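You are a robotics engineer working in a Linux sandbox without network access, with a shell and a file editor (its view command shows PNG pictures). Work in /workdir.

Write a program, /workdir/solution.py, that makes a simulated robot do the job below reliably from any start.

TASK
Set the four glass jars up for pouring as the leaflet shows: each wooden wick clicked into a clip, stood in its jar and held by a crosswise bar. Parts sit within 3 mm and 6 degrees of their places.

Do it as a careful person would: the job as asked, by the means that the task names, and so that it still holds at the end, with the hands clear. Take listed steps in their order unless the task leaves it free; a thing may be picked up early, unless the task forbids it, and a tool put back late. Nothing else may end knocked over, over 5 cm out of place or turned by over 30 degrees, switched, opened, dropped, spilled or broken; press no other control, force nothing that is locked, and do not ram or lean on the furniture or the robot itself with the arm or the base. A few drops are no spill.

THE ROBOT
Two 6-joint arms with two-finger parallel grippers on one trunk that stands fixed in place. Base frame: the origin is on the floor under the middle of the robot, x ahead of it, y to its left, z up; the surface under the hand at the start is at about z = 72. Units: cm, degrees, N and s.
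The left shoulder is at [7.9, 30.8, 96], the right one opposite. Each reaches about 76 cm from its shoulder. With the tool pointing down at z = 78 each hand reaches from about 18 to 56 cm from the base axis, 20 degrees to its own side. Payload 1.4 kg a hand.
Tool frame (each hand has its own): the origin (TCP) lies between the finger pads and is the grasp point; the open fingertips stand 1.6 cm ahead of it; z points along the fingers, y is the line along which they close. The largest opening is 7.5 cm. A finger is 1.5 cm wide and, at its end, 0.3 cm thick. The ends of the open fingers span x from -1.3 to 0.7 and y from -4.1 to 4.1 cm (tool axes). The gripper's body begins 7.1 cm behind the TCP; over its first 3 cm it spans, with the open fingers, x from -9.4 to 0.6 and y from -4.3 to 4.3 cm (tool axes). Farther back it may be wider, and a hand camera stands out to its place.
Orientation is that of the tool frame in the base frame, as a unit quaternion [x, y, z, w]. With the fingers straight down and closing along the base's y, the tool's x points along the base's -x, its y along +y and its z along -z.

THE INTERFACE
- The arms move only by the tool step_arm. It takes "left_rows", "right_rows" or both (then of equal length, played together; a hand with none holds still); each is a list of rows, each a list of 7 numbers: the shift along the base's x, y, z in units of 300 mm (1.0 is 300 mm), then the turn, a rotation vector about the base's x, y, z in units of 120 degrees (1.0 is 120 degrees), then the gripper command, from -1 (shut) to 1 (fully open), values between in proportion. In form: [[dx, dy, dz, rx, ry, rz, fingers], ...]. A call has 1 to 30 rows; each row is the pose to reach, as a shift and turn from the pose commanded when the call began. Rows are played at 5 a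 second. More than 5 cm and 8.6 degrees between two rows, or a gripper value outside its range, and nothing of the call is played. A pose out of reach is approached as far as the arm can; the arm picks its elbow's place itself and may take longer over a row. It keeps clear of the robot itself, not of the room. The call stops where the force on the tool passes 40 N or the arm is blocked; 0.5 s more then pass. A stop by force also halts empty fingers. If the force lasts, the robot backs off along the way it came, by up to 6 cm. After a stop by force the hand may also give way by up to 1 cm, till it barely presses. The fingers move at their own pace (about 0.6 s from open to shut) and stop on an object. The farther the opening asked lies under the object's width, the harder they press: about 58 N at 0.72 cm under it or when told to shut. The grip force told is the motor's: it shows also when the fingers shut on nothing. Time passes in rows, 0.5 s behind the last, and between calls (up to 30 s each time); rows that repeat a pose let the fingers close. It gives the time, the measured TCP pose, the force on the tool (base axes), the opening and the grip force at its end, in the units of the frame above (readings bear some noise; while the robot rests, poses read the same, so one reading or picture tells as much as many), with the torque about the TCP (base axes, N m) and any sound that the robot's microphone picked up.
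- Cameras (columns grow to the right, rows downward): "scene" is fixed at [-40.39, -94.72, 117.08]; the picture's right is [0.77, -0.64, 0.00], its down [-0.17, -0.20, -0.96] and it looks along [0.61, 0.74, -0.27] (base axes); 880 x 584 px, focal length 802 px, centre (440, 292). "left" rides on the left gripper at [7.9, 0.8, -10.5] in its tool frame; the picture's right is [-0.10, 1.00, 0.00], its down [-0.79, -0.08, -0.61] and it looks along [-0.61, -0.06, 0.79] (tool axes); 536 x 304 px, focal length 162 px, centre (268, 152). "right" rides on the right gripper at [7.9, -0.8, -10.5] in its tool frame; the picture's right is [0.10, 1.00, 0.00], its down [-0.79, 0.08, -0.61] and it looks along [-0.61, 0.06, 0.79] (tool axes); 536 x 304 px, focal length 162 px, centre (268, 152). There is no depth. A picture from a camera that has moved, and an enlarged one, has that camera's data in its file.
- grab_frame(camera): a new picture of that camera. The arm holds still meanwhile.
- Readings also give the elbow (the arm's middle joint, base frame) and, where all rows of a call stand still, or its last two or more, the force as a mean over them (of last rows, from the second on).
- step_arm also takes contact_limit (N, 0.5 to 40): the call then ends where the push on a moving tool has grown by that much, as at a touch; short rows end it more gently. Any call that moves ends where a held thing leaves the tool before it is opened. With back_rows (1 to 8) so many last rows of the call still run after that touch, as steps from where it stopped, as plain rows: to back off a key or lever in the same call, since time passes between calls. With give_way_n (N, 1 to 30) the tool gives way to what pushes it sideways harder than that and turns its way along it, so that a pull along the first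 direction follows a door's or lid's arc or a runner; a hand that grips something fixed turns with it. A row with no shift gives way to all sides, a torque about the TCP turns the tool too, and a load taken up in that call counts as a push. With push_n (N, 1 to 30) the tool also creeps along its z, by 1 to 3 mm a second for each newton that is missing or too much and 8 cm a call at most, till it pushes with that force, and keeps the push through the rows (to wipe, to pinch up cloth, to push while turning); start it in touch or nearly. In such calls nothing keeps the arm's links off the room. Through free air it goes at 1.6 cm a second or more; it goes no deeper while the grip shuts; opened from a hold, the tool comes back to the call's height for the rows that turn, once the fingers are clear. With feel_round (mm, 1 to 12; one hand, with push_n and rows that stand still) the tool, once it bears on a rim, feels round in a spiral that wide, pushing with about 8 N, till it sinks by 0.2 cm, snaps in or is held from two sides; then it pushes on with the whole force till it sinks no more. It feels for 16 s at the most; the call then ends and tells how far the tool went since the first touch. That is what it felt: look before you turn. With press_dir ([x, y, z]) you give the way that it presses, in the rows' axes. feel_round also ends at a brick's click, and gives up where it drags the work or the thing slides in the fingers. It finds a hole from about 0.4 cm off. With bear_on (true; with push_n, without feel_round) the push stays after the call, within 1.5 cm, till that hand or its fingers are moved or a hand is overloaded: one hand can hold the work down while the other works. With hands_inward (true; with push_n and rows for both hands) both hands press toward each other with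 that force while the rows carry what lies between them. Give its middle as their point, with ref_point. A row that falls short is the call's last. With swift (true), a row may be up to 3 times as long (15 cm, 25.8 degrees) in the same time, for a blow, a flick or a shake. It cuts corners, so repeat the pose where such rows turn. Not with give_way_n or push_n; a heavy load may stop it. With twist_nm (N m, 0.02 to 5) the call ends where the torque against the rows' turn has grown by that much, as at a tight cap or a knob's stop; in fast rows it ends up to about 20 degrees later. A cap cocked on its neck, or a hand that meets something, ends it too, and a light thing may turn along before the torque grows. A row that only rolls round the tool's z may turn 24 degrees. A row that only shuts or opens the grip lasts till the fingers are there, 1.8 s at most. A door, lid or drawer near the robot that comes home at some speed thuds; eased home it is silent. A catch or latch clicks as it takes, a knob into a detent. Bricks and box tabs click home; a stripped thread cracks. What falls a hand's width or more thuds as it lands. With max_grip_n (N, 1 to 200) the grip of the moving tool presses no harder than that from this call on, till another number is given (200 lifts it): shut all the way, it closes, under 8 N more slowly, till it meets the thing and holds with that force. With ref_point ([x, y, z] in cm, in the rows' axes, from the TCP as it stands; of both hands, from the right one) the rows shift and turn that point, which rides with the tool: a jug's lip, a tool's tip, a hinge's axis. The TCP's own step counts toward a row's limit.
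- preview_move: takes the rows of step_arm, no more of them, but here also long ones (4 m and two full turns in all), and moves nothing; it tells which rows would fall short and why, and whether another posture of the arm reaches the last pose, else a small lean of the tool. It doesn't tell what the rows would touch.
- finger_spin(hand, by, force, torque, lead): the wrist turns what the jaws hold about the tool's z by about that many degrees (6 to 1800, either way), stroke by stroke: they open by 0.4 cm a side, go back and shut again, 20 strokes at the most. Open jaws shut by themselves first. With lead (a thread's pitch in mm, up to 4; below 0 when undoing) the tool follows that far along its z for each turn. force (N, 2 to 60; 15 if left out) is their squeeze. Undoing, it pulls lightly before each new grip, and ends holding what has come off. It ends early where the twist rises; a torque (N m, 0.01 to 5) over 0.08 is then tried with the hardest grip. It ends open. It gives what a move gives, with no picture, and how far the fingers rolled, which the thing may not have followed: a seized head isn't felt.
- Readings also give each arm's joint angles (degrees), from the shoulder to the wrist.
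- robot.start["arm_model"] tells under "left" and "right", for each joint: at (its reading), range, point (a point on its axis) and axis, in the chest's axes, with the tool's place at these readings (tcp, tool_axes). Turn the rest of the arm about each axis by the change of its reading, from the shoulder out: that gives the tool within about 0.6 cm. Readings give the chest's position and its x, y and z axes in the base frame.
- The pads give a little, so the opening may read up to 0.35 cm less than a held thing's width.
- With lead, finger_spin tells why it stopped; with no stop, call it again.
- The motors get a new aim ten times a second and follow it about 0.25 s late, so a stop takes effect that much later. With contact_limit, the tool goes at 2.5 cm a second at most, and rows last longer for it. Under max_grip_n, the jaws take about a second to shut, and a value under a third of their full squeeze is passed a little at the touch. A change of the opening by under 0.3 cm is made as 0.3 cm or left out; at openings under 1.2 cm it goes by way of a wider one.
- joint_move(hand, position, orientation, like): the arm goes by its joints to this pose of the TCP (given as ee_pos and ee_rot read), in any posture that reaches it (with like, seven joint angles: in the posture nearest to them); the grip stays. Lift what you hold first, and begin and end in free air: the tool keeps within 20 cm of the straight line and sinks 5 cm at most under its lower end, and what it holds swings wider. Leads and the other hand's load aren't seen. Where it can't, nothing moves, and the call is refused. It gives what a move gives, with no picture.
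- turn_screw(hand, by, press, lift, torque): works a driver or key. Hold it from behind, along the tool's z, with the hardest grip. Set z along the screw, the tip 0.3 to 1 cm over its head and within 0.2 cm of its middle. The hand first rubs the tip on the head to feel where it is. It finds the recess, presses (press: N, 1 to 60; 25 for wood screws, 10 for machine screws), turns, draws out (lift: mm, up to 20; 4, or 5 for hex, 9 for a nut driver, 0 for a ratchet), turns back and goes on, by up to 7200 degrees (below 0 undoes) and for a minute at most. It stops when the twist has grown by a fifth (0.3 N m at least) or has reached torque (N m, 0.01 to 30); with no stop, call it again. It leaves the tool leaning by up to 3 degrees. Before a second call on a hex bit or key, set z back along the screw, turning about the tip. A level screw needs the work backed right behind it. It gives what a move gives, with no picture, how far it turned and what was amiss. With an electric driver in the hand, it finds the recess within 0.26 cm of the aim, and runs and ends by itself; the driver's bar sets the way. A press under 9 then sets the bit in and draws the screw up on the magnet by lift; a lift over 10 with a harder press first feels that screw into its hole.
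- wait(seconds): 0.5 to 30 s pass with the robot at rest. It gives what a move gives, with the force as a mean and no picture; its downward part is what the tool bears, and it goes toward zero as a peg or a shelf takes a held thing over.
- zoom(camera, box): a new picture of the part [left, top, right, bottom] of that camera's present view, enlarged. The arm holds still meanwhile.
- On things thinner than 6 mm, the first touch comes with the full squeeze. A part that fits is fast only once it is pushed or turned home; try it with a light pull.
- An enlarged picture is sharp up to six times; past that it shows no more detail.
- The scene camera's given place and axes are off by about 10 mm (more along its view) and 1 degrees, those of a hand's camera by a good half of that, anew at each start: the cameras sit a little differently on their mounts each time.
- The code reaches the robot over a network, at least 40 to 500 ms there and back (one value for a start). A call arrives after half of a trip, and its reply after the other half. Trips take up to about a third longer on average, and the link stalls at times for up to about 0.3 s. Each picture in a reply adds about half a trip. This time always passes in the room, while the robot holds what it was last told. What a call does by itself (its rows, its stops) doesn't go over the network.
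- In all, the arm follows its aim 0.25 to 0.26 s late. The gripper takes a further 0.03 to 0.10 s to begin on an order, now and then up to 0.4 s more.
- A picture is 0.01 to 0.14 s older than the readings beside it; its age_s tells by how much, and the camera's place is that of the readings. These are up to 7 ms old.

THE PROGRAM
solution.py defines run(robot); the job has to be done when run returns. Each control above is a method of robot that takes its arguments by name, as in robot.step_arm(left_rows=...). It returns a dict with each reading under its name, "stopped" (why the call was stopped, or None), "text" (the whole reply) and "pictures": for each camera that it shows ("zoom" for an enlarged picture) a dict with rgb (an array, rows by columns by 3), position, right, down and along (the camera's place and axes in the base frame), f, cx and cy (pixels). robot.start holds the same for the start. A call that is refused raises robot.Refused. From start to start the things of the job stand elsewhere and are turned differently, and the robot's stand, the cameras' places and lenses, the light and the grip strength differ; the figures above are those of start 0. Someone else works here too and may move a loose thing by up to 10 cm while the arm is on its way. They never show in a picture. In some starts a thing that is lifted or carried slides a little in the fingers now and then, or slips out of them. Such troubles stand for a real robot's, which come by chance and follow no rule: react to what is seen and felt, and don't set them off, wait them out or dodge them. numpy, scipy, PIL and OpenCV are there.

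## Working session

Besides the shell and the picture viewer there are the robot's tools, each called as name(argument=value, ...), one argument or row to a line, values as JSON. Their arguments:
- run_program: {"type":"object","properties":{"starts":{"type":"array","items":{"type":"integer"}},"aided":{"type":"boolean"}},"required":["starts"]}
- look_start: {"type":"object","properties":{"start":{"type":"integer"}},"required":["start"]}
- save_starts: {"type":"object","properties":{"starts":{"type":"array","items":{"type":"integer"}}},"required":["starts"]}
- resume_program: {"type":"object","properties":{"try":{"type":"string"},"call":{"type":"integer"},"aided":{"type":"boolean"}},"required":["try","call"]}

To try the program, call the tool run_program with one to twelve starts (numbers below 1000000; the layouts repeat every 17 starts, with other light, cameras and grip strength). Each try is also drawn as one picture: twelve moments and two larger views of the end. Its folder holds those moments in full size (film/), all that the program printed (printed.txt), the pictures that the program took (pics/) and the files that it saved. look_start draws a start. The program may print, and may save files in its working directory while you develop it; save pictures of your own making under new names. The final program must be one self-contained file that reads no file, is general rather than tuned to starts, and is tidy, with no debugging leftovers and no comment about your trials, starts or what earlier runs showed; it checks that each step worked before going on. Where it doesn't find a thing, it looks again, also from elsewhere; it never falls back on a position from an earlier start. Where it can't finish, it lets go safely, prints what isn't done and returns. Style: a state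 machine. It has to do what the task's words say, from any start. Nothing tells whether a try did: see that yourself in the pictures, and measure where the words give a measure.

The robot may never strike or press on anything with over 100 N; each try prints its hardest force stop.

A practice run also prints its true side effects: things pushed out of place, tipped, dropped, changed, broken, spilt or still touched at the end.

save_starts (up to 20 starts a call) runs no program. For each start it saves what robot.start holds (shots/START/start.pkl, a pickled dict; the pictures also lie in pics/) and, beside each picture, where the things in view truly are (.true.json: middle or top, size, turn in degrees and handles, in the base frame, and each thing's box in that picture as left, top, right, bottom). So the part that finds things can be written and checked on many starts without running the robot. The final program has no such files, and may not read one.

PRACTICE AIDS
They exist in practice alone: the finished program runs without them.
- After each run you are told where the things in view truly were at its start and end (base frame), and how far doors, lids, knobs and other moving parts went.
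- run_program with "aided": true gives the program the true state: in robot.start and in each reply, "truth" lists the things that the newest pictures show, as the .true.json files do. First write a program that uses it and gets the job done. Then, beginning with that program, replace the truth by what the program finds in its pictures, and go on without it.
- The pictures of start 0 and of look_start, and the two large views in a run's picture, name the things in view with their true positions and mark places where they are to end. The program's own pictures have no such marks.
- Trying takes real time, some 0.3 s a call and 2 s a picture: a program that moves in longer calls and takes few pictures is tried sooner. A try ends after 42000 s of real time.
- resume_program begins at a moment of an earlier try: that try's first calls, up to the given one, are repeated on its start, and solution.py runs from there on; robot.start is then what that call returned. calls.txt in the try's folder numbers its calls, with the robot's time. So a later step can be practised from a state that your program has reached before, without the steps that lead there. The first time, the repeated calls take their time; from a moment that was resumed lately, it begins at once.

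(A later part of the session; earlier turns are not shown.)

```bash
cd /workdir && cat src/geo.py src/arm.py src/view.py
```

```text
import math
from dataclasses import dataclass

import cv2
import numpy as np
from scipy import linalg, ndimage
from scipy.spatial import ConvexHull
from scipy.spatial.transform import Rotation

X, Y, Z = np.eye(3)


def unit(v):
    v = np.asarray(v, float)
    return v / max(np.linalg.norm(v), 1e-12)


def rot(vector):
    """Rotation matrix of a rotation vector (radians)."""
    return cv2.Rodrigues(np.asarray(vector, float))[0]


def rot_vector(matrix):
    return Rotation.from_matrix(matrix).as_rotvec()


def turn(axis, degrees):
    return rot(np.asarray(axis, float) * math.radians(degrees))


def pose(rotation=None, place=(0, 0, 0)):
    result = np.eye(4)
    if rotation is not None:
        result[:3, :3] = rotation
    result[:3, 3] = place
    return result


def shift(x, y, z):
    return pose(None, (x, y, z))


def inverse(t):
    return pose(t[:3, :3].T, -t[:3, :3].T @ t[:3, 3])


def apply(t, points):
    return np.asarray(points, float) @ t[:3, :3].T + t[:3, 3]


def gap(a, b):
    """Shift (cm) and turn (radians) from pose a to pose b, in the outer axes."""
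    return np.r_[b[:3, 3] - a[:3, 3], rot_vector(b[:3, :3] @ a[:3, :3].T)]


def moved(t, step):
    return pose(rot(step[3:]) @ t[:3, :3], t[:3, 3] + step[:3])


def raised(t, height):
    return shift(0, 0, height) @ t


def tilt(t):
    """How far a pose's z axis leans from the vertical, in degrees."""
    return math.degrees(math.acos(np.clip(t[2, 2], -1, 1)))


def upright(x, y, z, yaw):
    return pose(turn(Z, yaw), (x, y, z))


def apart(a, b):
    """The level distance between two poses."""
    return float(np.linalg.norm(a[:2, 3] - b[:2, 3]))


def heading(t):
    return math.degrees(math.atan2(t[1, 0], t[0, 0]))


def wrap(angle, period=360.0):
    return (angle + period / 2) % period - period / 2


DOWN = np.diag([-1.0, 1.0, -1.0])


def tool_axes(yaw=0.0, lean=0.0):
    """Fingers down, leaning outward by lean about their closing line, then turned by yaw."""
    return turn(Z, yaw) @ turn(Y, -lean) @ DOWN


class Chain:
    """Kinematics of one arm, in the base frame; angles in radians."""
    USED = [0, 1, 3, 4, 5, 6]
    REST = np.radians([0, 45, 80, 50, 90, 0])

    def __init__(self, start, side):
        model = start["arm_model"][side]
        chest = pose(np.array(start["chest axes"], float).T, start["chest position"])
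        self.home = np.radians(model["at"])[self.USED]
        self.limits = np.radians(model["range"])[self.USED]
        self.points = apply(chest, np.array(model["point"])[self.USED])
        self.axes = np.array([unit(chest[:3, :3] @ model["axis"][i]) for i in self.USED])
        axes = Rotation.from_matrix(np.array(model["tool_axes"]).T).as_matrix()
        self.tool = chest @ pose(axes, model["tcp"])
        self.tool[:3, :3] = Rotation.from_matrix(self.tool[:3, :3]).as_matrix()

    def state(self, q):
        """Tool pose, Jacobian and the joints' places at the angles q."""
        r, p = np.eye(3), np.zeros(3)
        axes, points = np.empty((6, 3)), np.empty((6, 3))
        for i in range(6):
            axes[i], points[i] = r @ self.axes[i], r @ self.points[i] + p
            r = r @ rot(self.axes[i] * (q[i] - self.home[i]))
            p = points[i] - r @ self.points[i]
        tool = pose(r, p) @ self.tool
        return tool, np.vstack([np.cross(axes, tool[:3, 3] - points).T, axes.T]), points

    def forward(self, q):
        return self.state(q)[0]

    def solve(self, goal, q):
        """Joint angles near q for the goal pose, and what is left over (cm)."""
        q = np.array(q, float)
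        weight = np.array([1, 1, 1, 20, 20, 20.0])
        for _ in range(40):
            tool, jacobian, _ = self.state(q)
            error = gap(tool, goal) * weight
            left = np.linalg.norm(error)
            if left < 1e-4:
                break
            j = jacobian * weight[:, None]
            step = np.linalg.solve(j.T @ j + np.eye(6) * min(left, 4.0), j.T @ error)
            step *= min(1.0, 0.4 / max(np.abs(step).max(), 1e-9))
            q = np.clip(q + step, self.limits[:, 0], self.limits[:, 1])
            if np.abs(step).max() < 1e-5:
                break
        return q, left


class Trouble(Exception):
    """A step did not come out as it should."""


class Arm:
    """One arm. Its soft joints stick, so every move is led by the joints' friction."""
    LEADS = np.radians([[0.38, 0.8, 0.8, 0.5, 0.8, 0.75], [-0.36, -1.9, -0.75, -0.95, -0.7, -0.76]])
    STIFFNESS = np.array([80.0, 80.0, 80.0, 40.0, 10.0, 10.0])
    LEAST = np.radians([0.03, 0.05, 0.05, 0.05, 0.05, 0.1])
    BACK = math.radians(0.6)
    FULL = 7.5

    def __init__(self, robot, side):
        self.robot, self.side = robot, side
        self.chain = Chain(robot.start, side)
        self.leads, self.wrist_lead = self.LEADS.copy(), math.radians(-1.1)
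        self.offset, self.twist = np.zeros(3), np.zeros(3)
        self.read(robot.start)
        self.aim_q = self.q.copy()
        self.opening, self.heard = self.FULL, ""

    def read(self, reply):
        side = self.side
        seen = pose(Rotation.from_quat(reply[side + "_ee_rot"]).as_matrix(), reply[side + "_ee_pos"])
        q = np.radians(reply[side + "_joint angles"])[Chain.USED]
        tool, jacobian, _ = self.chain.state(q)
        weight = np.array([1 / 0.012] * 3 + [1 / 0.0008] * 3)
        a = np.vstack([jacobian * weight[:, None], np.eye(6) / 0.0006])
        self.q = q + np.linalg.lstsq(a, np.r_[gap(tool, seen) * weight, np.zeros(6)], rcond=None)[0]
        self.width = reply[side + "_width"]
        self.force = np.array(reply[side + "_contact_force"], float)  #D

    def fix(self, q):
        """How far the true pose of the tool lies from the one that the angles q tell."""
        return np.r_[self.offset, self.chain.state(q)[1][3:, 3:] @ self.twist]

    def place_at(self, q):
        return moved(self.chain.forward(q), self.fix(q))

    @property
    def place(self):
        return self.place_at(self.q)

    def mend(self, place):
        """The tool is now known to stand at this pose."""
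        tool, jacobian, _ = self.chain.state(self.q)
        step = gap(tool, place)
        self.offset, self.twist = step[:3], np.linalg.solve(jacobian[3:, 3:], step[3:])

    def solve(self, goal, q=None):
        if q is None:
            q = self.chain.solve(goal, Chain.REST)[0]
        return self.chain.solve(moved(goal, -self.fix(q)), q)

    def play(self, aims, opening=None, **options):
        """Play a list of joint aims, one a row."""
        self.opening = self.opening if opening is None else opening
        grip = np.clip(2 * self.opening / self.FULL - 1, -1, 1)
        steps, last = [], self.aim_q
        for q in aims:
            step = gap(self.chain.forward(last), self.chain.forward(q))
            parts = int(max(np.linalg.norm(step[:3]) / 4.4, np.linalg.norm(step[3:]) / 0.13)) + 1
            steps += [last + (q - last) * part / parts for part in range(1, parts + 1)]
            last = q
        self.heard = ""
        for first in range(0, len(steps), 30):
            origin, batch = self.chain.forward(self.aim_q), steps[first:first + 30]
            rows = [np.r_[gap(origin, self.chain.forward(q)) / np.repeat([30, math.radians(120)], 3), grip] for q in batch]
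            reply = self.robot.step_arm(**{self.side + "_rows": np.array(rows).tolist()}, **options)
            self.read(reply)
            self.heard += str(reply.get("heard") or "")
            self.aim_q = self.q.copy() if reply["stopped"] else batch[-1]
            if reply["stopped"]:
                raise Trouble(f"the {self.side} arm stopped: {reply['stopped']}")

    def line(self, goals, speed):
        """Joint angles, one set a row, along straight lines through the goals."""
        path, first = [], self.q
        for goal in goals:
            last = self.solve(goal, self.solve(goal)[0])[0]
            start = self.place_at(first)
            way = goal[:3, 3] - start[:3, 3]
            length = max(np.linalg.norm(way), np.abs(last - first).max() * 22)
            count = max(2, math.ceil(length / speed * 6.5))
            for s in np.arange(1, count + 1) / count:
                s = 0.5 * s + 0.5 * s * s * (3 - 2 * s)
                q = first + (last - first) * s
                path.append(self.solve(pose(self.place_at(q)[:3, :3], start[:3, 3] + way * s), q)[0])
            first = last
        return path

    def lead(self, push):
        """How far the aims must lie off the joints to move them that way; 0 leaves a joint slack."""
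        return self.leads.mean(0) + push * (self.leads[0] - self.leads[1]) / 2

    def learn(self, push, miss):
        for row, way in zip(self.leads, (1, -1)):
            row -= np.clip(miss, -0.008, 0.008) * np.where(push == way, 0.45, 0.1 * np.abs(push))
        self.leads = np.clip(self.leads, self.LEADS - 0.025, self.LEADS + 0.025)

    def follow(self, path, opening=None, free=True):
        """Lead the sticking joints along a path and leave them slack at its end; learn from free moves."""
        path = np.array([self.q] + list(path))
        push, aims, mark = np.zeros(6), [], path[0].copy()
        for i in range(1, len(path)):
            ahead = path[min(i + 1, len(path) - 1)] - mark
            going = np.abs(ahead) > self.LEAST
            push = np.where(going, np.sign(ahead), push)
            mark = np.where(going, path[i], mark)
            if i == 1:
                aims.append(path[0] + self.lead(0.8 * push))
            aims.append(path[i] + self.lead(push))
        self.play(aims + [aims[-1], path[-1] + self.lead(0)], opening)
        note('  miss', np.degrees(self.q - path[-1]), push, gap(self.place_at(path[-1]), self.place)[:3], self.force)  #D
        if free:
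            self.learn(push, self.q - path[-1])

    def go(self, *goals, speed=6.0, **options):
        self.follow(self.line(goals, speed), **options)

    def motions(self, point):
        """How a point that rides with the tool moves with each joint."""
        tool, jacobian, _ = self.chain.state(self.q)
        return jacobian[:3] + np.cross(jacobian[3:].T, tool[:3, :3] @ point).T

    def miss(self, point, target, landing):
        """How far a point of the tool lies beside the target: now, or once the shoulder has lowered it."""
        way = apply(self.place, point) - target
        arc = self.motions(point)[:, 1]
        return (way - arc * way[2] / arc[2] * landing)[:2]

    def trim(self, point, target, within, landing):
        """Bring a point of the tool over the target by the base joint and the wrist, which move finest.

        The wrist jumps as it breaks loose, so it always backs off first and comes in from the same side.
        """
        base, wrist = np.eye(6)[[0, 3]]
        extra = 0.0
        for _ in range(4):
            motions, error = self.motions(point), self.miss(point, target, landing)
            if np.linalg.norm(error) < within:
                return
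            flat = (motions[:2] - np.outer(motions[:2, 1], motions[2]) / motions[2, 1] * landing)[:, [0, 3]]
            steps = -np.linalg.solve(flat, error)
            swing, bend = steps * (np.abs(steps) * np.linalg.norm(flat, axis=0) > 0.6 * within)
            start, goal, way = self.q, self.q + swing * base + bend * wrist, np.sign(swing) * base
            extra *= extra * swing > 0
            back = start + self.lead(0.8 * way)
            if bend and bend > -self.BACK:
                back += wrist * (bend + self.BACK + self.lead(1.5)[3] - self.lead(0)[3])
            aim = goal + self.lead(way) + extra * base + bool(bend) * wrist * (self.wrist_lead - self.lead(0))
            self.play([back, back, aim, aim, goal + self.lead(0)])
            self.wrist_lead -= bool(bend) * 0.4 * np.clip(self.q[3] - goal[3], -0.007, 0.007)
            extra += np.sign(swing) * math.radians(0.08) * (abs(self.q[0] - start[0]) < 0.3 * abs(swing))
            note('  trim', error, np.degrees([swing, bend]), np.degrees(self.q - start), np.degrees(self.wrist_lead))  #D

    def land(self, point, height, force=2.0):
        """Lower a point of the tool to a height by the shoulder alone, and on with a light force."""
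        sink, shoulder = -self.motions(point)[2, 1], np.eye(6)[1]
        angle = max(apply(self.place, point)[2] - height, 0.0) / sink + sink / 100 / self.STIFFNESS[1] * force
        aims = [self.q + self.lead(shoulder) + shoulder * part for part in np.linspace(0, angle, 3 + int(angle / 0.006))]
        self.play(aims + aims[-1:])

    def bear(self, q, point, forces):
        """Press a point of the tool down, with one force a row. Only the shoulder is led; the rest stick."""
        each = -self.motions(point)[2] / 100 / self.STIFFNESS
        self.play([q + each * force + self.lead(np.eye(6)[1]) for force in forces])

    def relax(self):
        self.play([self.q + self.lead(0)] * 2)

    def grip(self, opening, rows=4, **options):
        self.play([self.aim_q] * rows, opening, **options)


class View:
    """A picture with its camera, whose axes are right, down and along."""

    def __init__(self, picture, eye=None):
        self.rgb = np.asarray(picture["rgb"])
        axes = np.array([picture["right"], picture["down"], picture["along"]], float).T
        self.told = pose(Rotation.from_matrix(axes).as_matrix(), picture["position"])
        self.eye = self.told if eye is None else eye
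        self.f, self.centre = picture["f"], np.array([picture["cx"], picture["cy"]], float) - 0.5
        self.size = np.array(self.rgb.shape[1::-1])
        self.tone = np.log(self.rgb.astype(np.float32) + 24)
        self.hidden = np.zeros(self.rgb.shape[:2], np.uint8)
        self.blurs = {}

    def project(self, points):
        local = (np.asarray(points, float) - self.eye[:3, 3]) @ self.eye[:3, :3]
        return local[..., :2] / np.maximum(local[..., 2:], 1e-3) * self.f + self.centre

    def rays(self, pixels):
        flat = (np.asarray(pixels, float) - self.centre) / self.f
        return np.concatenate([flat, np.ones(flat.shape[:-1] + (1,))], -1) @ self.eye[:3, :3].T

    def on_level(self, pixels, height):
        rays = self.rays(pixels)
        return self.eye[:3, 3] + rays * (height - self.eye[2, 3]) / np.minimum(rays[..., 2:], -1e-3)

    def scale(self, point):
        """Pixels per centimetre at a point."""
        return self.f / np.maximum((np.asarray(point) - self.eye[:3, 3]) @ self.eye[:3, 2], 1.0)

    def shows(self, pixels, margin=3):
        inside = np.all((pixels >= margin) & (pixels <= self.size - 1 - margin), -1)
        at = np.clip(pixels, 0, self.size - 1).round().astype(int)
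        return inside & (self.hidden[at[..., 1], at[..., 0]] == 0)

    def hide(self, corners, margin=0.1):
        """Leave out what a convex body covers."""
        corners = corners[(corners - self.eye[:3, 3]) @ self.eye[:3, 2] > 0.5]
        if len(corners) > 2:
            hull = cv2.convexHull(np.clip(self.project(corners), -9999, 9999).round().astype(np.int32))
            cv2.fillConvexPoly(self.hidden, hull, 1)
            cv2.polylines(self.hidden, [hull], True, 1, 1 + 2 * round(margin * float(self.scale(corners.mean(0)))))

    def soft(self, blur):
        if blur not in self.blurs:
            self.blurs[blur] = cv2.GaussianBlur(self.tone, (0, 0), blur)
        return self.blurs[blur]


def sample(image, pixels):
    """The image's values at an array of pixels."""
    flat = np.asarray(pixels, np.float32).reshape(-1, 2)
    count = len(flat)
    flat = np.concatenate([flat, np.zeros((-count % 512, 2), np.float32)]).reshape(-1, 512, 2)
    values = cv2.remap(image, flat, None, cv2.INTER_LINEAR, borderMode=cv2.BORDER_REPLICATE)
    return values.reshape((-1,) + image.shape[2:])[:count].reshape(np.shape(pixels)[:-1] + image.shape[2:])
```

```bash
cd /workdir && cat src/shape.py src/models.py
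```

```text
class Shape:
    """Points along the edges of a thing, and the convex blocks that hide them."""

    def __init__(self, step, cell=0.1, middle=(0, 0, 0)):
        self.step, self.cell, self.middle = step, cell, np.array(middle, float)
        self.blocks, self.corners = [], np.zeros((0, 3))
        self.points, self.tangents = np.zeros((0, 3)), np.zeros((0, 3))

    def add(self, points, tangents):
        self.points = np.vstack([self.points, points])
        self.tangents = np.vstack([self.tangents, np.broadcast_to(tangents, np.shape(points))])

    def edge(self, a, b, step=None):
        self.add(*segment(a, b, step or self.step))

    def loop(self, corners, step=None):
        for a, b in zip(corners, np.roll(corners, -1, 0)):
            self.edge(a, b, step)

    def block(self, corners):
        self.blocks.append(np.unique(ConvexHull(corners).equations.round(6), axis=0))
        self.corners = np.vstack([self.corners, corners])

    def clear(self, points, eye):
        """Which points no block hides from the eye."""
        seen = np.ones(len(points), bool)
        way = eye - points
        way /= np.linalg.norm(way, axis=1, keepdims=True)
        for planes in self.blocks:
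            depth = points @ planes[:, :3].T + planes[:, 3] + 0.004
            slope = way @ planes[:, :3].T
            slope = np.where(np.abs(slope) < 1e-9, 1e-9, slope)
            cross = -depth / slope
            enter = np.where(slope < 0, cross, 0).max(1)
            seen &= np.maximum(enter, 0) >= np.where(slope > 0, cross, 1e9).min(1)
        return seen

    def outline(self, eye):
        seen = self.clear(self.points, eye)
        return self.points[seen], self.tangents[seen]


def segment(a, b, step):
    a, b = np.asarray(a, float), np.asarray(b, float)
    count = max(1, round(np.linalg.norm(b - a) / step))
    return a + np.outer((np.arange(count) + 0.5) / count, b - a), np.tile(unit(b - a), (count, 1))


def circle(x, y, z, radius, count):
    angles = (np.arange(count) + 0.5) * 2 * np.pi / count
    c, s = np.cos(angles), np.sin(angles)
    return np.c_[x + radius * c, y + radius * s, np.full(count, z)], np.c_[-s, c, 0 * c]


def rectangle(x0, x1, y0, y1, z):
    return np.array([(x0, y0, z), (x1, y0, z), (x1, y1, z), (x0, y1, z)], float)


def cuboid(x0, x1, y0, y1, z0, z1):
    return np.vstack([rectangle(x0, x1, y0, y1, z0), rectangle(x0, x1, y0, y1, z1)])


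def traces(view, shape, place):
    """The edge points that a view shows of a thing: own points, pixels and normals."""
    points, tangents = shape.outline(apply(inverse(place), view.eye[:3, 3]))
    world = apply(place, points)
    pixels = view.project(world)
    along = view.project(apply(place, points + 0.01 * tangents)) - pixels
    length = np.linalg.norm(along, axis=1)
    keep = view.shows(pixels) & (length > 0.002 * view.scale(world))
    along = along[keep] / length[keep, None]
    return points[keep], pixels[keep], np.c_[-along[:, 1], along[:, 0]]


def edges_near(view, pixels, normals, reach, blur):
    """For each pixel the steps in colour along its normal: offsets and strengths."""
    offsets = np.arange(-math.ceil(reach) - 2, math.ceil(reach) + 2.5, 0.5)
    along = np.c_[normals[:, 1], -normals[:, 0]]
    spots = pixels[:, None] + offsets[None, :, None] * normals[:, None]
    profile = sum(sample(view.soft(blur), spots + k * along[:, None]) for k in (-2, -1, 0, 1, 2)) / 5
    slope = np.linalg.norm(profile[:, 2:] - profile[:, :-2], axis=2) * view.shows(spots[:, 1:-1], 1)
    left, middle, right = slope[:, :-2], slope[:, 1:-1], slope[:, 2:]
    peak = (middle > left) & (middle >= right) & (left > 0) & (right > 0)
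    fine = 0.25 * (left - right) / np.minimum(left - 2 * middle + right, -1e-9)
    strength = np.where(peak, middle * blur, 0)
    order = np.argsort(-strength, 1)[:, :4]
    return np.take_along_axis(offsets[2:-2] + fine * peak, order, 1), np.take_along_axis(strength, order, 1)


@dataclass
class Fit:
    """A thing's pose as fitted to pictures, and the share of its edges that were seen there."""
    place: np.ndarray
    score: float = 0.0
    count = 0  #D


def stiffness(spread, place, pivot):
    """The weights that hold a pose to within spread (3 in cm, 3 in degrees), which is told in the pivot's frame."""
    change = np.eye(6)
    change[:3, 3:] = np.cross(np.eye(3), pivot[:3, 3] - place[:3, 3]).T
    change = np.kron(np.eye(2), pivot[:3, :3].T) @ change
    change /= (np.asarray(spread, float) * np.r_[1, 1, 1, np.radians([1, 1, 1])])[:, None]
    return change.T @ change


def track(views, shape, guess, spread, reaches=(8, 4, 2), start=None, pivot=None):
    """Fit a shape's edges to the views. spread: how far guess may be off."""
    prior = stiffness(spread, guess, guess if pivot is None else pivot)
    place = guess if start is None else start
    for reach in reaches:
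        found = []
        for view in views:
            points, pixels, normals = traces(view, shape, place)
            if len(points):
                offsets, strengths = edges_near(view, pixels, normals, reach, 0.8 if reach < 6 else 1.2)
                found.append((view, points, pixels, normals, offsets, strengths / (strengths + 0.03)))
        if sum(len(f[1]) for f in found) < 8:
            return Fit(place)
        for width in np.geomspace(reach * 0.6, max(reach * 0.25, 0.6), 5):
            matrix, vector, votes = prior.copy(), prior @ gap(place, guess), []
            for view, points, pixels, normals, offsets, strengths in found:
                world = apply(place, points)
                misses = offsets - np.sum((view.project(world) - pixels) * normals, 1)[:, None]
                weights = strengths ** 2 * np.exp(-0.5 * (misses / width) ** 2)
                nearest = weights.argmax(1)[:, None]
                miss, weight = (np.take_along_axis(a, nearest, 1)[:, 0] for a in (misses, weights))
                local = (world - view.eye[:3, 3]) @ view.eye[:3, :3]
                pull = np.c_[normals, -np.sum(normals * local[:, :2], 1) / local[:, 2]] * view.f / local[:, 2:]
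                pull = pull @ view.eye[:3, :3].T
                rows = np.c_[pull, np.cross(world - place[:3, 3], pull)]
                trust = weight / (1.5 + width) ** 2
                matrix += rows.T @ (rows * trust[:, None])
                vector += rows.T @ (trust * miss)
                votes.append(np.max(strengths * np.exp(-0.5 * (misses / 0.9) ** 2), 1))
            place = moved(place, np.linalg.solve(matrix, vector))
    votes, normals = np.concatenate(votes), np.vstack([f[3] for f in found])
    seen, every = normals.T @ (normals * votes[:, None]), normals.T @ normals
    least = linalg.eigh(seen + 2 * votes.mean() * np.eye(2), every + 2 * np.eye(2))[0][0]
    fit = Fit(place, (votes.mean() + least) / 2 * min(1.0, len(votes) / (0.2 * len(shape.points))))
    fit.count, fit.scatter = len(votes), np.linalg.inv(matrix)  #D
    return fit


def balance(directions):
    """Weights that add up to one and give the edges of either way an equal say."""
    spread = directions.T @ directions + 0.02 * len(directions) * np.eye(2) + 1e-9
    weights = np.sum(directions @ np.linalg.inv(spread) * directions, 1)
    return weights / max(weights.sum(), 1e-9)


def edge_field(view, xs, ys, height, cell):
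    """The directions (as doubled angles) of the picture's edges on a level grid."""
    grid = np.stack(np.broadcast_arrays(xs[None, :], ys[:, None], height), -1)
    pixels = view.project(grid)
    blur = float(np.clip(round(0.5 * cell * float(view.scale(grid.mean((0, 1)))), 1), 0.6, 4))
    flat = sample(view.soft(blur), pixels)
    gx, gy = (cv2.Sobel(flat, cv2.CV_32F, *order) / 8 for order in ((1, 0), (0, 1)))
    power = np.sum(gx * gx + gy * gy, 2)
    field = np.dstack([np.sum(gx * gx - gy * gy, 2), np.sum(2 * gx * gy, 2)]) / (power + 0.04 ** 2)[..., None]
    return cv2.GaussianBlur((field * view.shows(pixels, 2)[..., None]).astype(np.float32), (0, 0), 0.7)


def sweep(view, shape, guess, half, yaws, cell, count):
    """Places within half of guess, turned by yaws, where the picture's edges match the shape's.

    The shape is cut into level slices, and each is matched on its own plane.
    """
    eye, middle = view.eye[:3, 3], apply(guess, shape.middle)
    places = [pose(turn(Z, yaw) @ guess[:3, :3], guess[:3, 3]) for yaw in yaws]
    outlines = [shape.outline(apply(inverse(place), eye)) for place in places]
    points = np.vstack([apply(place, outline[0]) for place, outline in zip(places, outlines)])
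    tangents = np.vstack([outline[1] @ place[:3, :3].T for place, outline in zip(places, outlines)])
    owners = np.repeat(np.arange(len(places)), [len(outline[0]) for outline in outlines])
    weights = np.concatenate([balance(tangents[owners == k, :2]) for k in range(len(places))])
    weights = 0.8 * weights + 0.2 / np.bincount(owners)[owners]
    span = np.ceil(np.broadcast_to(half, 2) / cell).astype(int)
    thickness = 2.5 * max(eye[2] - middle[2], 5) / span.max()
    slices = ((points[:, 2].max() - points[:, 2]) / thickness).astype(int)
    scores = np.zeros((len(places), 2 * span[1] + 1, 2 * span[0] + 1), np.float32)
    for part in (slices == index for index in np.unique(slices)):
        height = points[part, 2].mean()
        a, b = (eye[:2] + e[:, :2] * (height - eye[2]) / np.minimum(e[:, 2:], -2)
                for e in (points[part] - eye, points[part] + 0.01 * tangents[part] - eye))
        angles = 2 * np.arctan2(*(b - a).T[::-1])
        cells = np.round((a - middle[:2]) / cell).astype(int)
        low, high = cells.min(0), cells.max(0)
        kernels = np.zeros((len(places), *(high - low + 1)[::-1], 2), np.float32)
        np.add.at(kernels, (owners[part], *(cells - low).T[::-1]), -np.c_[np.cos(angles), np.sin(angles)] * weights[part, None])
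        xs, ys = (middle[i] + cell * np.arange(low[i] - span[i], high[i] + span[i] + 1) for i in (0, 1))
        field = edge_field(view, xs, ys, height, cell)
        scores += np.array([cv2.matchTemplate(field, kernel, cv2.TM_CCORR) for kernel in kernels])
    peaks = np.argwhere(scores == ndimage.maximum_filter(scores, (3, 5, 5)))
    peaks = peaks[np.argsort(-scores[tuple(peaks.T)])[:count]]
    return [Fit(shift((i - span[0]) * cell, (j - span[1]) * cell, 0) @ places[k], scores[k, j, i]) for k, j, i in peaks]


def candidates(view, shape, guess, spread, half, yaws=(0,), count=4, cell=None):
    """Fits of a shape within half of guess."""
    scale = float(view.scale(apply(guess, shape.middle)))
    cell = cell or max(shape.cell, 1.2 / scale)
    reach = float(np.clip(2.5 * cell * scale, 5, 12))
    return [track([view], shape, rough.place, spread, (reach, 0.5 * reach + 1, 3, 2))
            for rough in sweep(view, shape, guess, half, yaws, cell, count)]


def best(fits):
    return max(fits, key=lambda fit: fit.score)


def polish(view, shape, fit, guess, spread):
    """A middling fit may have caught the wrong edges: try again from nearer, from farther and from beside it."""
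    if not 0.3 < fit.score < 0.7:
        return fit
    middle = apply(fit.place, shape.middle)
    axes = turn(Z, math.degrees(gap(guess, fit.place)[5])) @ guess[:3, :3]
    place, ray = pose(axes, middle - axes @ shape.middle), middle - view.eye[:3, 3]
    steps = [ray * share for share in (-0.06, -0.03, 0.03, 0.06)]
    steps += [axes @ way * length for way, length in ((X, -0.5), (X, 0.5), (X, -0.2), (X, 0.2), (Y, -0.25), (Y, 0.25))]
    other = best([track([view], shape, pose(None, step) @ place, spread, (7, 4, 2)) for step in steps])
    return other if other.score > fit.score + 0.03 else fit


def locate(view, shape, guess, spread, half=0.0, yaws=(0,), count=4):
    """The best fit of a shape at guess or within half of it."""
    fits = [track([view], shape, guess, spread, (10, 6, 3, 2))]
    fits += candidates(view, shape, guess, spread, half, yaws, count) if half else []
    return polish(view, shape, best(fits), guess, spread)


TABLE = 72.0
MAT = 0.8


class Jar(Shape):
    """A glass from some height up. Only its outline and the near halves of its mouth and floor show well."""
    RADIUS, HEIGHT, FLOOR = 2.8, 6.8, 0.45

    def __init__(self, low=0.0):
        super().__init__(0.3, 0.14, (0, 0, self.HEIGHT))
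        for z, radius in ((self.HEIGHT, self.RADIUS), (self.HEIGHT, 2.5), (self.FLOOR, 2.5), (0.25, self.RADIUS)):
            self.add(*circle(0, 0, z, radius, 48))
        self.halves, self.low = np.repeat([-1, 1, 1, 1], 48), low
        self.corners = np.vstack([circle(0, 0, z, 2.9, 12)[0] for z in (0, self.HEIGHT)])

    def outline(self, eye):
        seen = np.sum((eye - self.points)[:, :2] * self.points[:, :2], 1) * self.halves > -4
        seen &= self.points[:, 2] > self.low
        parts = [(self.points[seen], self.tangents[seen])]
        toward = math.atan2(eye[1], eye[0])
        aside = math.acos(min(1.0, self.RADIUS / max(np.hypot(*eye[:2]), 1e-6)))
        for angle in (toward - aside, toward + aside) if aside > 0.3 else ():
            x, y = self.RADIUS * math.cos(angle), self.RADIUS * math.sin(angle)
            parts.append(segment((x, y, self.low + 0.3), (x, y, 6.6), 0.35))
        return np.vstack([p[0] for p in parts]), np.vstack([p[1] for p in parts])


class Jig(Shape):
    """The board, x along its row of pockets, with jars in the filled ones."""
    POCKETS = 8.2 * np.array([-1.5, -0.5, 0.5, 1.5])
    TOP, FLOOR = 2.8, 1.03
    JAR = Jar(TOP - FLOOR)

    def __init__(self, filled=()):
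        super().__init__(0.8, 0.25, (0, 0, self.TOP))
        self.filled = filled
        self.loop(rectangle(-17.2, 17.2, -5, 5, self.TOP))
        self.loop(rectangle(-17.2, 17.2, -5, 5, 0.3))
        self.block(cuboid(-17.2, 17.2, -5, 5, 0.3, 2.7))
        for k, x in enumerate(self.POCKETS):
            self.add(*circle(x, 0, 2.7, 2.84, 40))
            if k in filled:
                self.block(np.vstack([circle(x, 0, z, 2.8, 12)[0] for z in (self.TOP, self.FLOOR + Jar.HEIGHT)]))

    def outline(self, eye):
        parts = [super().outline(eye)]
        for k, x in enumerate(self.POCKETS):
            if k in self.filled:
                points, tangents = self.JAR.outline(eye - (x, 0, self.FLOOR))
                points, seen = points + (x, 0, self.FLOOR), np.arange(len(points)) % 2 == 0
            else:
                points, tangents = circle(x, 0, self.FLOOR + 0.07, 2.78, 30)
                mouth = points + (eye - points) * (self.TOP - self.FLOOR) / (eye[2] - self.FLOOR)
                seen = np.hypot(mouth[:, 0] - x, mouth[:, 1]) < 2.74
            parts.append((points[seen], tangents[seen]))
        return np.vstack([p[0] for p in parts]), np.vstack([p[1] for p in parts])


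class Kit(Shape):
    """The mat with the wick rack on its far edge; the origin lies under the rack's middle."""
    SLOTS = np.array([8.1, 2.7, -2.7, -8.1])
    NEAR, FAR, SIDE, TOP = -19.55, 1.5, 11.14, 3.25

    def __init__(self):
        super().__init__(0.7, 0.25, (0, 0, MAT))
        for z in (MAT, self.TOP):
            self.loop(rectangle(-1.62, 1.62, -10.82, 10.82, z))
        self.block(cuboid(-1.62, 1.62, -10.82, 10.82, MAT, self.TOP))
        for y in (-10.82, -5.4, 0, 5.4, 10.82):
            self.edge((-1.62, y, MAT), (-1.62, y, self.TOP), 0.5)
            if abs(y) < 6:
                self.edge((-1.62, y, self.TOP), (1.62, y, self.TOP), 0.5)
        for z in (0.1, 0.7):
            self.loop(rectangle(self.NEAR, self.FAR, -self.SIDE, self.SIDE, z))
        self.block(cuboid(self.NEAR, self.FAR, -self.SIDE, self.SIDE, 0.1, 0.7))


class Wick(Shape):
    """The wooden strip from some height up; it stands upright with its width along x."""
    LENGTH, HALF, THIN = 9.5, 0.65, 0.06

    def __init__(self, low=0.0):
        super().__init__(0.2, 0.05, (0, 0, (low + self.LENGTH) / 2))
        corners = rectangle(-self.HALF, self.HALF, -self.THIN, self.THIN, low)
        for x, y, z in corners:
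            self.edge((x, y, z), (x, y, self.LENGTH), 0.25)
        self.loop(rectangle(-self.HALF, self.HALF, -self.THIN, self.THIN, self.LENGTH), 0.12)
        if not low:
            self.loop(corners, 0.12)
        self.block(cuboid(-self.HALF, self.HALF, -self.THIN, self.THIN, low, self.LENGTH))


class Clip(Shape):
    """A plate with two fins that flare at the top; the slit runs along x."""
    BASE, REST = 0.1, 0.2

    def __init__(self):
        super().__init__(0.15, 0.06, (0, 0, 0.3))
        self.loop(rectangle(-1.1, 1.1, -0.9, 0.9, self.BASE), 0.1)
        self.block(cuboid(-1.1, 1.1, -0.9, 0.9, 0, self.BASE))
        section = [(0.064, 0), (0.064, 0.626), (0.29, 1.225), (0.427, 1.217), (0.192, 0.796), (0.192, 0)]
        for side in (-1, 1):
            ends = [np.array([(x, side * y, self.BASE + z) for y, z in section]) for x in (-0.758, 0.758)]
            self.block(np.vstack([end[[0, 1, 4, 5]] for end in ends]))
            self.block(np.vstack([end[1:5] for end in ends]))
            for a, b in zip(*ends):
                self.edge(a, b)
            for end in ends:
                self.loop(end)


class Stalk(Clip):
    """A wick that is clicked into its clip."""
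    HEIGHT = Clip.BASE + Wick.LENGTH

    def __init__(self):
        super().__init__()
        wick = Wick(0.7)
        self.add(wick.points + self.BASE * Z, wick.tangents)
        self.block(cuboid(-Wick.HALF, Wick.HALF, -Wick.THIN, Wick.THIN, self.BASE, self.HEIGHT))


class Bar(Shape):
    """A slab with a slot, on two feet; its length runs along x."""
    SLAB, TOP = 0.7, 1.6

    def __init__(self):
        super().__init__(0.25, 0.1, (0, 0, self.TOP))
        self.loop(rectangle(-3.8, 3.8, -1.1, 1.1, self.TOP))
        self.loop(rectangle(-0.783, 0.783, -0.129, 0.129, self.TOP), 0.13)
        self.loop(rectangle(-1.12, 1.12, -0.5, 0.5, self.SLAB))
        self.block(cuboid(-3.8, 3.8, -1.1, 1.1, self.SLAB, self.TOP))
        foot = [(3.8, self.TOP), (3.8, 0), (2.99, 0), (2.72, 0.35), (2.72, self.SLAB)]
        for y in (-1.1, 1.1):
            self.edge((-2.72, y, self.SLAB), (2.72, y, self.SLAB))
        for side in (-1, 1):
            faces = [np.array([(side * x, y, z) for x, z in foot]) for y in (-1.1, 1.1)]
            self.block(np.vstack(faces))
            for face in faces:
                for a, b in zip(face, face[1:]):
                    self.edge(a, b)
            for i in (1, 2):
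                self.edge(faces[0][i], faces[1][i])


class Fingers(Shape):
    """The fingers' outlines as their own camera sees them, in the tool frame less an origin."""

    def __init__(self, width, origin):
        super().__init__(0.12)
        outer = [(0.65, 0.22, 1.46), (0.65, 0.29, 1.16), (0.65, 0.70, -1.19), (0.65, 2.44, -5.34)]
        inner = [(-0.57, 0, 1.46), (-1.33, 0, 0.66), (-1.73, 0, 0.16), (-2.42, 0, -0.84), (-4.0, 0, -3.34)]
        tip = [(0.65, 0.03, 1.59), (0.65, 0.15, 1.59)]
        for side in (-1, 1):
            for line, step in ((outer, None), (inner, None), (tip, 0.02)):
                points = np.array([(x, side * (y + width / 2), z) for x, y, z in line]) - origin
                    self.edge(a, b, step)


def gripper_blocks(width):
    """The convex parts of a gripper, in its tool frame."""
    sections = [(1.62, -0.6, 0.25), (0.66, -1.4, 0.42), (-1.19, -2.7, 0.75), (-5.34, -5.4, 2.5), (-7.1, -6.6, 3.0)]
    blocks = [cuboid(-9.4, 0.65, -4.8, 4.8, -10.5, -7.0)]
    for side in (-1, 1):
        rings = [rectangle(x, 0.66, side * width / 2, side * (width / 2 + thick), z) for z, x, thick in sections]
        blocks += [np.vstack(pair) for pair in zip(rings, rings[1:])]
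    return blocks


def hand_points(width):
    """Points all over a gripper, its camera and its wrist, in the tool frame."""
    points = []
    for z in (1.5, 0.6, -0.5, -1.6, -2.8, -4.2, -5.6):
        far, thick = np.interp(-z, [-1.62, 1.19, 5.34], [-0.6, -2.7, -5.4]), np.interp(-z, [-1.62, 1.19, 5.34], [0.25, 0.75, 2.5])
        points += [(x, side * (width / 2 + thick), z) for x in np.linspace(far, 0.65, 3) for side in (-1, 1)]
    points += [(x, y, z) for x in np.linspace(-9.4, 0.6, 5) for y in (-4.8, -2.4, 0, 2.4, 4.8) for z in (-7.1, -10.1)]
    points += [(x, y, -11.5) for x in (3, 5) for y in (-1.5, 1.5)]
    points += [(x, y, z) for x in (6.4, 8.2, 10) for y in (-2.6, 0, 2.6) for z in (-9.3, -13.3)]
    return np.vstack([points] + [circle(0, 0, z, 4, 8)[0] for z in (-14, -19)])


@dataclass(eq=False)
class Grasp:
    """One way to hold a thing. A makeshift one only serves to set a fallen thing up again."""
    tool: np.ndarray            # the tool's pose in the thing's frame
    width: float
    opening: float
    cost: float = 0.0
    release: np.ndarray = None  # makeshift only: the thing's pose over the ground as it is let go


def pinch(yaw, lean, height, pad):
    """The tool's pose that has a point of a thing's axis between the fingers, pad ahead of the TCP."""
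    axes = tool_axes(yaw, lean)
    return pose(axes, height * Z - pad * axes[:, 2])


def from_above(yaws, height, pad, width, opening):
    return [Grasp(pinch(yaw, lean, height, pad), width, opening, ((lean - 18) / 20) ** 2)
            for yaw in yaws for lean in (3, 12, 20, 28, 35)]


def bar_rolls():
    """Grasps that roll a bar most of the way from its side to its feet, or from its back to its side."""
    for side in (-1, 1):
        on_side = pose(turn(X, 90 * side), (0, side * 1.15, 1.1))
        on_back = pose(turn(X, 180), (0, 0, Bar.TOP))
        for yaw in (0, 180):
            for lean in (0, 15, 28):
                yield Grasp(inverse(on_side) @ pinch(yaw, lean, 1.85, 0.9), 0.9, 2.6, lean / 30,
                            pose(turn(X, 30 * side), (0, 0, 0.55)))
                yield Grasp(inverse(on_back) @ pinch(yaw, lean, 1.1, 1.1), 2.2, 3.7, lean / 30,
                            pose(turn(X, 118 * side), (0, 0, 1.75)))


@dataclass(eq=False)
class Kind:
    """How one sort of thing is seen and handled. Lengths in cm, in the thing's own frame."""
    name: str
    shape: Shape
    bulk: tuple                 # half length, half width, rounding and height
    spread: tuple               # how far a pose that was seen before may be off
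    step: float = 360           # how finely its turn is searched
    turns: tuple = (0, 180)     # turns about its z that leave it the same
    grasps: list = ()
    force: float = 200.0
    hover: float = 0.0          # how far over the grip the fingers are clear of it
    seat: float = 0.0           # height of its place over a pocket's floor
    entry: float = 0.0          # how far over that place it first meets something
    slants: list = ()           # poses over the ground when it leans on an edge
    falls: list = ()            # poses over the ground when it has fallen over


JAR = Kind("jar", Jar(), (0, 0, 2.8, 6.8), (1, 1, 0.7, 2.5, 2.5, 0.01), turns=range(0, 360, 20),
           grasps=from_above(range(0, 360, 20), 5.3, 0, 5.6, 7.3), force=30, hover=4.8, entry=1.7)
WICK = Kind("wick", Wick(), (0.65, 0, 0.5, 9.5), (0.3, 0.3, 0.2, 2, 2, 3), 10,
            grasps=from_above((0, 180), 8.9, 0, 0.1, 2.4), hover=3.8)
CLIP = Kind("clip", Clip(), (1.1, 0.9, 0, 1.3), (1, 1, 0.4, 5, 5, 5), 15,
            grasps=from_above((0, 180), 1.3, 0.9, 0.8, 2.6) + from_above((90, 270), 1.3, 0.9, 1.5, 3.2),
            force=20, hover=3.0, slants=[pose(turn(axis, 25), (0, 0, 0.4)) for axis in (X, -X, Y, -Y)])
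STALK = Kind("clipped wick", Stalk(), (0.65, 0.3, 0.5, 9.6), (1, 1, 0.3, 2, 2, 4), 15,
             grasps=from_above((0, 180), 9.0, 0, 0.1, 2.4), hover=3.8, seat=0.52, entry=Jar.HEIGHT - 0.5)
BAR = Kind("bar", Bar(), (3.8, 1.1, 0, 1.6), (1, 1, 0.5, 5, 5, 4), 6,
           grasps=from_above((0, 180), 1.25, 0.9, 2.2, 3.7) + list(bar_rolls()),
           force=30, hover=4.6, seat=Jar.HEIGHT - Bar.SLAB, entry=3.45,
           slants=[pose(turn(axis, 22), (0, 0, 0.4)) for axis in (X, -X)],
           falls=[pose(turn(X, 90), (0, 0.8, 1.1)), pose(turn(X, 180), (0, 0, Bar.TOP))])
JIG = Kind("jig", Jig(), (17.2, 5, 0, Jig.TOP), (2, 2, 1.5, 3, 3, 3))
KIT = Kind("mat", Kit(), (1.62, 10.82, 0, Kit.TOP), (2, 2, 1.5, 3, 3, 3))
```

```bash
cd /workdir && cat src/hand.py src/scene.py
```

```text
class Hand(Arm):
    """An arm with its camera, and the thing that it holds (load) by a grasp, at a pose in the tool frame (held)."""
    WRIST = (-4.3, 0.0, -24.0)

    def __init__(self, robot, side):
        super().__init__(robot, side)
        self.wide = View(robot.start["pictures"][side])
        self.mount = inverse(self.place) @ self.wide.eye
        self.shoulder = np.r_[self.chain.points[0, :2], self.chain.points[1, 2]]
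        self.load, self.grasp, self.held = None, None, None

    def look(self, points=None, margin=1.0, hide=()):
        """A picture, enlarged so that it just holds the points, without the gripper and the bodies to hide."""
        eye = self.place @ self.mount
        if points is None:
            picture = self.robot.grab_frame(camera=self.side)["pictures"][self.side]
        else:
            self.wide.eye, size = eye, self.wide.size
            pixels = self.wide.project(points).reshape(-1, 2)
            pad = margin * float(self.wide.scale(np.reshape(points, (-1, 3)).mean(0)))
            low, high = np.clip(pixels.min(0) - pad, 0, size), np.clip(pixels.max(0) + pad, 0, size)
            half = size / 2 * np.clip(np.max((high - low) / size), 1 / 6, 1)
            middle = np.clip((low + high) / 2, half, size - half)
            box = np.r_[middle - half, middle + half].tolist()
            picture = self.robot.zoom(camera=self.side, box=box)["pictures"]["zoom"]
        view = View(picture, eye)
        if hide is not None:
            for corners in [apply(self.place, block) for block in gripper_blocks(self.width)] + list(hide):
                view.hide(corners)
        return view

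    def calibrate(self):
        """Find how the camera sits on the hand from the outlines of the open fingers."""
        pivot = pose(None, self.mount[:3, 3])
        shape, spread = Fingers(self.width, pivot[:3, 3]), (0.7,) * 6
        views = [self.look(apply(self.place @ pivot, shape.points), 1.0, None)]
        views += [self.look(apply(self.place, (-0.5, side * self.width / 2, 0.0)), 3.2, None) for side in (-1, 1)]
        for view in views:
            view.eye = self.mount
        fits = [track(views[:1], shape, pivot, spread, (12,), shift(x, y, 0) @ pivot)
                for x in np.arange(-1, 1.1, 0.5) for y in np.arange(-1.5, 1.6, 0.5)]
        fits = sorted(fits, key=lambda fit: -fit.score)[:4]
        fit = best([track(views[:1], shape, pivot, spread, (8, 4, 2), fit.place) for fit in fits])
        fit = track(views, shape, pivot, spread, (4, 2, 2), fit.place)
        note('calibrate', self.side, fit.score, deg(gap(pivot, fit.place)))  #D
        if fit.score > 0.5:
            self.mount = pivot @ inverse(fit.place) @ self.mount
        return fit.score > 0.5

    def level(self, seen, height):
        """A thing seen at this pose stands upright at this height: mend the hand's pose. Gives the thing's."""
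        before = self.place
        after = pose(rot(np.cross(seen[:3, 2], Z)) @ before[:3, :3], before[:3, 3])
        thing = after @ inverse(before) @ seen
        self.mend(raised(after, height - thing[2, 3]))
        return upright(*thing[:2, 3], height, heading(thing))

    def squared(self):
        """The held pose without what flat pads rule out: it can only slide and turn in their plane."""
        square = inverse(self.grasp.tool)
        return moved(square, gap(square, self.held) * (1, 0, 1, 0, 1, 0))

    def ground(self, height):
        """The load rests at this height, so it lies that much nearer or farther along the line of sight."""
        foot, eye = self.carried[:3, 3], (self.place @ self.mount)[:3, 3]
        self.held = inverse(self.place) @ pose(None, (eye - foot) * (height - foot[2]) / (eye[2] - foot[2])) @ self.carried

    @property
    def carried(self):
        """The pose of the load."""
        return self.place @ self.held

    def bringing(self, place):
        """The pose of the tool that puts the load at this pose."""
        return place @ inverse(self.held)

    def bearing(self, place):
        return math.degrees(math.atan2(*(place[:2, 3] - self.shoulder[:2])[::-1]))

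    def aside(self, place):
        """How far a pose of the tool is turned from the way that the arm points."""
        return abs(wrap(heading(place) + 180 - self.bearing(place)))

    def stretch(self, place):
        """How far the wrist lies from the shoulder at a pose of the tool."""
        return float(np.linalg.norm(apply(place, self.WRIST) - self.shoulder))

    def strain(self, place):
        """How awkward a pose of the tool is for the arm; infinite if it is out of reach."""
        if self.stretch(place) > 54:
            return math.inf
        q, left = self.chain.solve(place, Chain.REST)
        room = np.degrees(np.minimum(q - self.chain.limits[:, 0], self.chain.limits[:, 1] - q))
        if left > 0.05 or room.min() < 5 or room[2] < 28:
            return math.inf
        return float(np.sum((np.maximum(np.array([25, 25, 64, 25, 25, 25]) - room, 0) / 18) ** 2))


@dataclass(eq=False)
class Thing:
    kind: Kind
    place: np.ndarray
    pocket: int = None      # the pocket at which it has been put
    done: bool = False      # it was seen to sit there as it should
    failures: int = 0

    @property
    def corners(self):
        return apply(self.place, self.kind.shape.corners)

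    @property
    def middle(self):
        return apply(self.place, self.kind.bulk[3] / 2 * Z)

    @property
    def fallen(self):
        return tilt(self.place) > 45


def distances(points, place, bulk):
    """How far points lie from a box with rounded upright edges."""
    length, width, rounding, height = bulk
    local = apply(inverse(place), points)
    beside = np.linalg.norm(np.maximum(np.abs(local[..., :2]) - (length, width), 0), axis=-1) - rounding
    return np.hypot(np.maximum(beside, 0), np.maximum(np.abs(local[..., 2] - height / 2) - height / 2, 0))


def hull_points(kind):
    """Points all round a thing, in its own frame; the first twelve are its footprint."""
    length, width, rounding, height = kind.bulk
    ring = circle(0, 0, 0, 1, 12)[0]
    ring = ring * rounding + np.clip(ring * 1.5, -1, 1) * (length, width, 0)
    return np.vstack([ring + z * Z for z in np.linspace(0, height, 2 + int(height / 2.5))])


class Scene:
    """What is known of the things on the table."""

    def __init__(self):
        self.kit, self.jig, self.things, self.blocked = None, None, [], []

    def loose(self, kind):
        return [thing for thing in self.things if thing.kind is kind and not thing.done]

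    def at_pocket(self, kind, pocket):
        return next((thing for thing in self.things if thing.kind is kind and thing.pocket == pocket), None)

    def seated(self, kind, pocket):
        return any(thing.kind is kind and thing.pocket == pocket and thing.done for thing in self.things)

    def ready_clips(self):
        return [clip for clip in self.loose(CLIP) if tilt(clip.place) < 4 and clip.failures < 2]

    def racked(self, thing):
        return thing.kind is WICK and distances(apply(thing.place, Z), self.kit.place, KIT.bulk) == 0

    def seat(self, kind, pocket):
        """Where a thing belongs in a pocket: crosswise to the jig."""
        return self.jig.place @ upright(Jig.POCKETS[pocket], 0, Jig.FLOOR + kind.seat, 90)

    def inset(self, points):
        """How far inside the mat's rim points lie."""
        x, y, _ = apply(inverse(self.kit.place), points).T
        return np.minimum(np.minimum(x - Kit.NEAR, Kit.FAR - x), Kit.SIDE - np.abs(y))

    def ground(self, points):
        return TABLE + MAT * (self.inset(points) > 0)

    def beside_jig(self, point):
        """How far a point lies beside the jig."""
        return float(distances(np.r_[point[:2], TABLE], self.jig.place, JIG.bulk))

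    def base_near(self, point):
        """The jig or the mat, whichever lies nearer."""
        return self.kit if -self.inset(point) < self.beside_jig(point) else self.jig

    def move_base(self, base, place):
        """The jig or the mat has been moved, with all that stands on it."""
        change = place @ inverse(base.place)
        for thing in self.things:
            if thing.pocket is not None if base is self.jig else self.inset(thing.middle) > 0:
                thing.place = change @ thing.place
        base.place = place

    def clearance(self, points, skip=()):
        """How near points come to what stands on the table, or to the leaflet behind the rack."""
        boxes = [(thing.place, thing.kind.bulk) for thing in self.things + [self.kit, self.jig] if thing not in skip]
        boxes.append((self.kit.place @ pose(turn(Y, 15), (6, 9, 0)), (2, 24, 0, 34)))
        return min(distances(points, place, bulk).min() for place, bulk in boxes)


class Planner:
    """Weighs the ways to take and to put a thing: which hand, turned how, leaning how far."""
    RELAY = 3.0

    def __init__(self, scene, hands):
        self.scene, self.hands = scene, hands

    def effort(self, hand, place, opening, rise, skip):
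        """The cost of working at this pose of the tool and coming down to it by rise."""
        points = apply(place, hand_points(opening))
        if hand.stretch(place) > 54 or np.min(points[:, 2] - self.scene.ground(points)) < 0:
            return math.inf
        room = min(self.scene.clearance(points + z * Z, skip) for z in (0, rise / 2, rise))
        if room < 0.15:
            return math.inf
        cost = hand.strain(raised(place, rise)) + 2 * max(1.2 - room, 0) ** 2
        return cost if math.isinf(cost) else (cost + hand.strain(place)) / 2

    def grasps(self, hand, thing):
        """(cost, grasp) for each way to take a thing."""
        kind, options = thing.kind, []
        for grasp in kind.grasps:
            place = thing.place @ grasp.tool
            limit = 50 if kind is JAR and not thing.fallen else 125
            if thing.fallen == (grasp.release is not None) and place[2, 2] < -0.5 and hand.aside(place) < limit:
                options.append((grasp.cost + self.effort(hand, place, grasp.opening, kind.hover, [thing]), grasp))
        return sorted((option for option in options if option[0] < math.inf), key=lambda option: option[0])

    def putting(self, hand, kind, grasp, target, rise, skip):
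        """(cost, target as turned) for the best way to put a thing there."""
        options = [(math.inf, target)]
        for yaw in kind.turns:
            place = target @ pose(turn(Z, yaw)) @ (np.eye(4) if grasp.release is None else grasp.release)
            aside = hand.aside(place @ grasp.tool)
            if aside < (70 if kind is JAR and grasp.release is None else 125):
                effort = self.effort(hand, place @ grasp.tool, grasp.width + 1, rise, skip)
                options.append((effort + (aside / 200) ** 2, place))
        return min(options, key=lambda option: option[0])

    def seating(self, hand, thing, grasp, pocket):
        """(cost, seat as turned) for putting a thing in its place at a pocket."""
        kind = STALK if thing.kind is WICK else thing.kind
        if kind is CLIP or grasp.release is not None:
            return math.inf, None
        skip = [thing] + [other for other in self.scene.things if other.pocket == pocket]
        return self.putting(hand, kind, grasp, self.scene.seat(kind, pocket), kind.entry + 1.5, skip)

    def clicking(self, hand, wick, grasp, clips):
        """(cost, pose of the clip as turned, clip) for the best clip to click a wick into."""
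        options = [(math.inf, None, None)]
        for clip in clips:
            cost, place = self.putting(hand, WICK, grasp, clip.place, 3.0, [wick, clip])
            options.append((cost + clip.failures + apart(clip.place, self.scene.jig.place) / 20, place, clip))
        return min(options, key=lambda option: option[0])

    def righting(self, hand, thing, grasp):
        """The cost of setting a fallen thing up again by this grasp, where there is room."""
        x, y, _ = apply(self.scene.kit.place, (-12, 0, 0))
        places = [upright(x, y, TABLE + MAT, yaw) for yaw in range(0, 180, 30)]
        return min(self.putting(hand, thing.kind, grasp, place, 2.5, self.scene.things)[0] for place in places)

    def fetching(self, things, pocket):
        """(cost, hand, thing, grasp) for the best way to get one of the things on its way to a pocket."""
        choice = (math.inf, None, None, None)
        for thing in things:
            extra = 2 * thing.failures + apart(thing.place, self.scene.seat(JAR, pocket)) / 25
            for hand in self.hands:
                for cost, grasp in self.grasps(hand, thing):
                    cost += extra
                    if cost < choice[0] and thing.fallen:
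                        cost += self.righting(hand, thing, grasp)
                    elif cost < choice[0] and thing.kind is WICK:
                        cost += self.clicking(hand, thing, grasp, self.scene.ready_clips())[0]
                    if cost < choice[0]:
                        cost += min(self.seating(hand, thing, grasp, pocket)[0], self.RELAY)
                    if cost < choice[0]:
                        choice = (cost, hand, thing, grasp)
        return choice

    def spots(self, thing):
        """(cost, pose) of free and level places for a thing: on the mat, or on the table to its left."""
        scene, ring = self.scene, hull_points(thing.kind)[:12]
        least = {BAR: 1.2, JAR: 1.5}.get(thing.kind, 0.9)
        for x, y in np.mgrid[Kit.NEAR:-4:1.5, -8:33:1.5].reshape(2, -1).T:
            for yaw in (0,) if thing.kind is JAR else range(0, 180, 30):
                place = scene.kit.place @ upright(x, y, 0, yaw)
                place[2, 3] = scene.ground(place[:3, 3])
                points = apply(place, ring)
                inset, front = scene.inset(points), apply(inverse(scene.kit.place), points)[:, 0].min()
                level = inset.min() > 0.5 or (inset.max() < -0.9 and front > Kit.NEAR - 1.5)
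                if level and all(apart(place, other) > 2.5 for other in scene.blocked):
                    room = scene.clearance(np.vstack([points, place[:3, 3]]), [thing])
                    if room > least:
                        yield 0.5 * max(least + 1.5 - room, 0) + 0.3 * (inset.min() < 0), place

    def onward(self, hand, thing, spot, pocket):
        """The cost of a hand's next step with a thing that has been set down on a spot."""
        stand_in = Thing(thing.kind, spot)
        if thing.kind is CLIP:
            return min(self.clicking(hand, None, grasp, [stand_in])[0] + grasp.cost for grasp in WICK.grasps[1:5])
        options = self.grasps(hand, stand_in)[:3]
        return min([cost + min(self.seating(hand, stand_in, grasp, pocket)[0], 8) for cost, grasp in options] + [50])

    def relaying(self, hand, thing, grasp, pocket):
        """(cost, pose) for the best place to set a thing down so that its next step is easy."""
        kind = thing.kind
        goal = self.scene.kit.place if kind is CLIP else self.scene.seat(JAR, pocket)
        nearest = min(self.hands, key=lambda other: np.linalg.norm(goal[:3, 3] - other.shoulder))
        other = next(other for other in self.hands if other is not hand)
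        taker = nearest if kind is CLIP or grasp.release is not None else other
        takes = [g.tool for g in (WICK if kind is CLIP else kind).grasps if g.release is None and g.cost < 0.3]
        release = np.eye(4) if grasp.release is None else grasp.release

        def guess(spot):
            turns = (spot[1] @ pose(turn(Z, yaw)) @ release @ grasp.tool for yaw in kind.turns)
            stretches = min(map(hand.stretch, turns)), min(taker.stretch(spot[1] @ take) for take in takes)
            return spot[0] + sum(max(stretch - 47, 0) ** 2 / 10 for stretch in stretches)

        choice = (math.inf, None)
        for rank, (cost, spot) in enumerate(sorted(self.spots(thing), key=guess)):
            if rank > 15 and choice[0] < self.RELAY or rank > 150 and choice[0] < 50:
                break
            effort, place = self.putting(hand, kind, grasp, spot, 2.5, [thing])
            if cost + effort < choice[0]:
                cost += effort + self.onward(taker, thing, spot, pocket)
                choice = min(choice, (cost, place), key=lambda option: option[0])
        return choice
```

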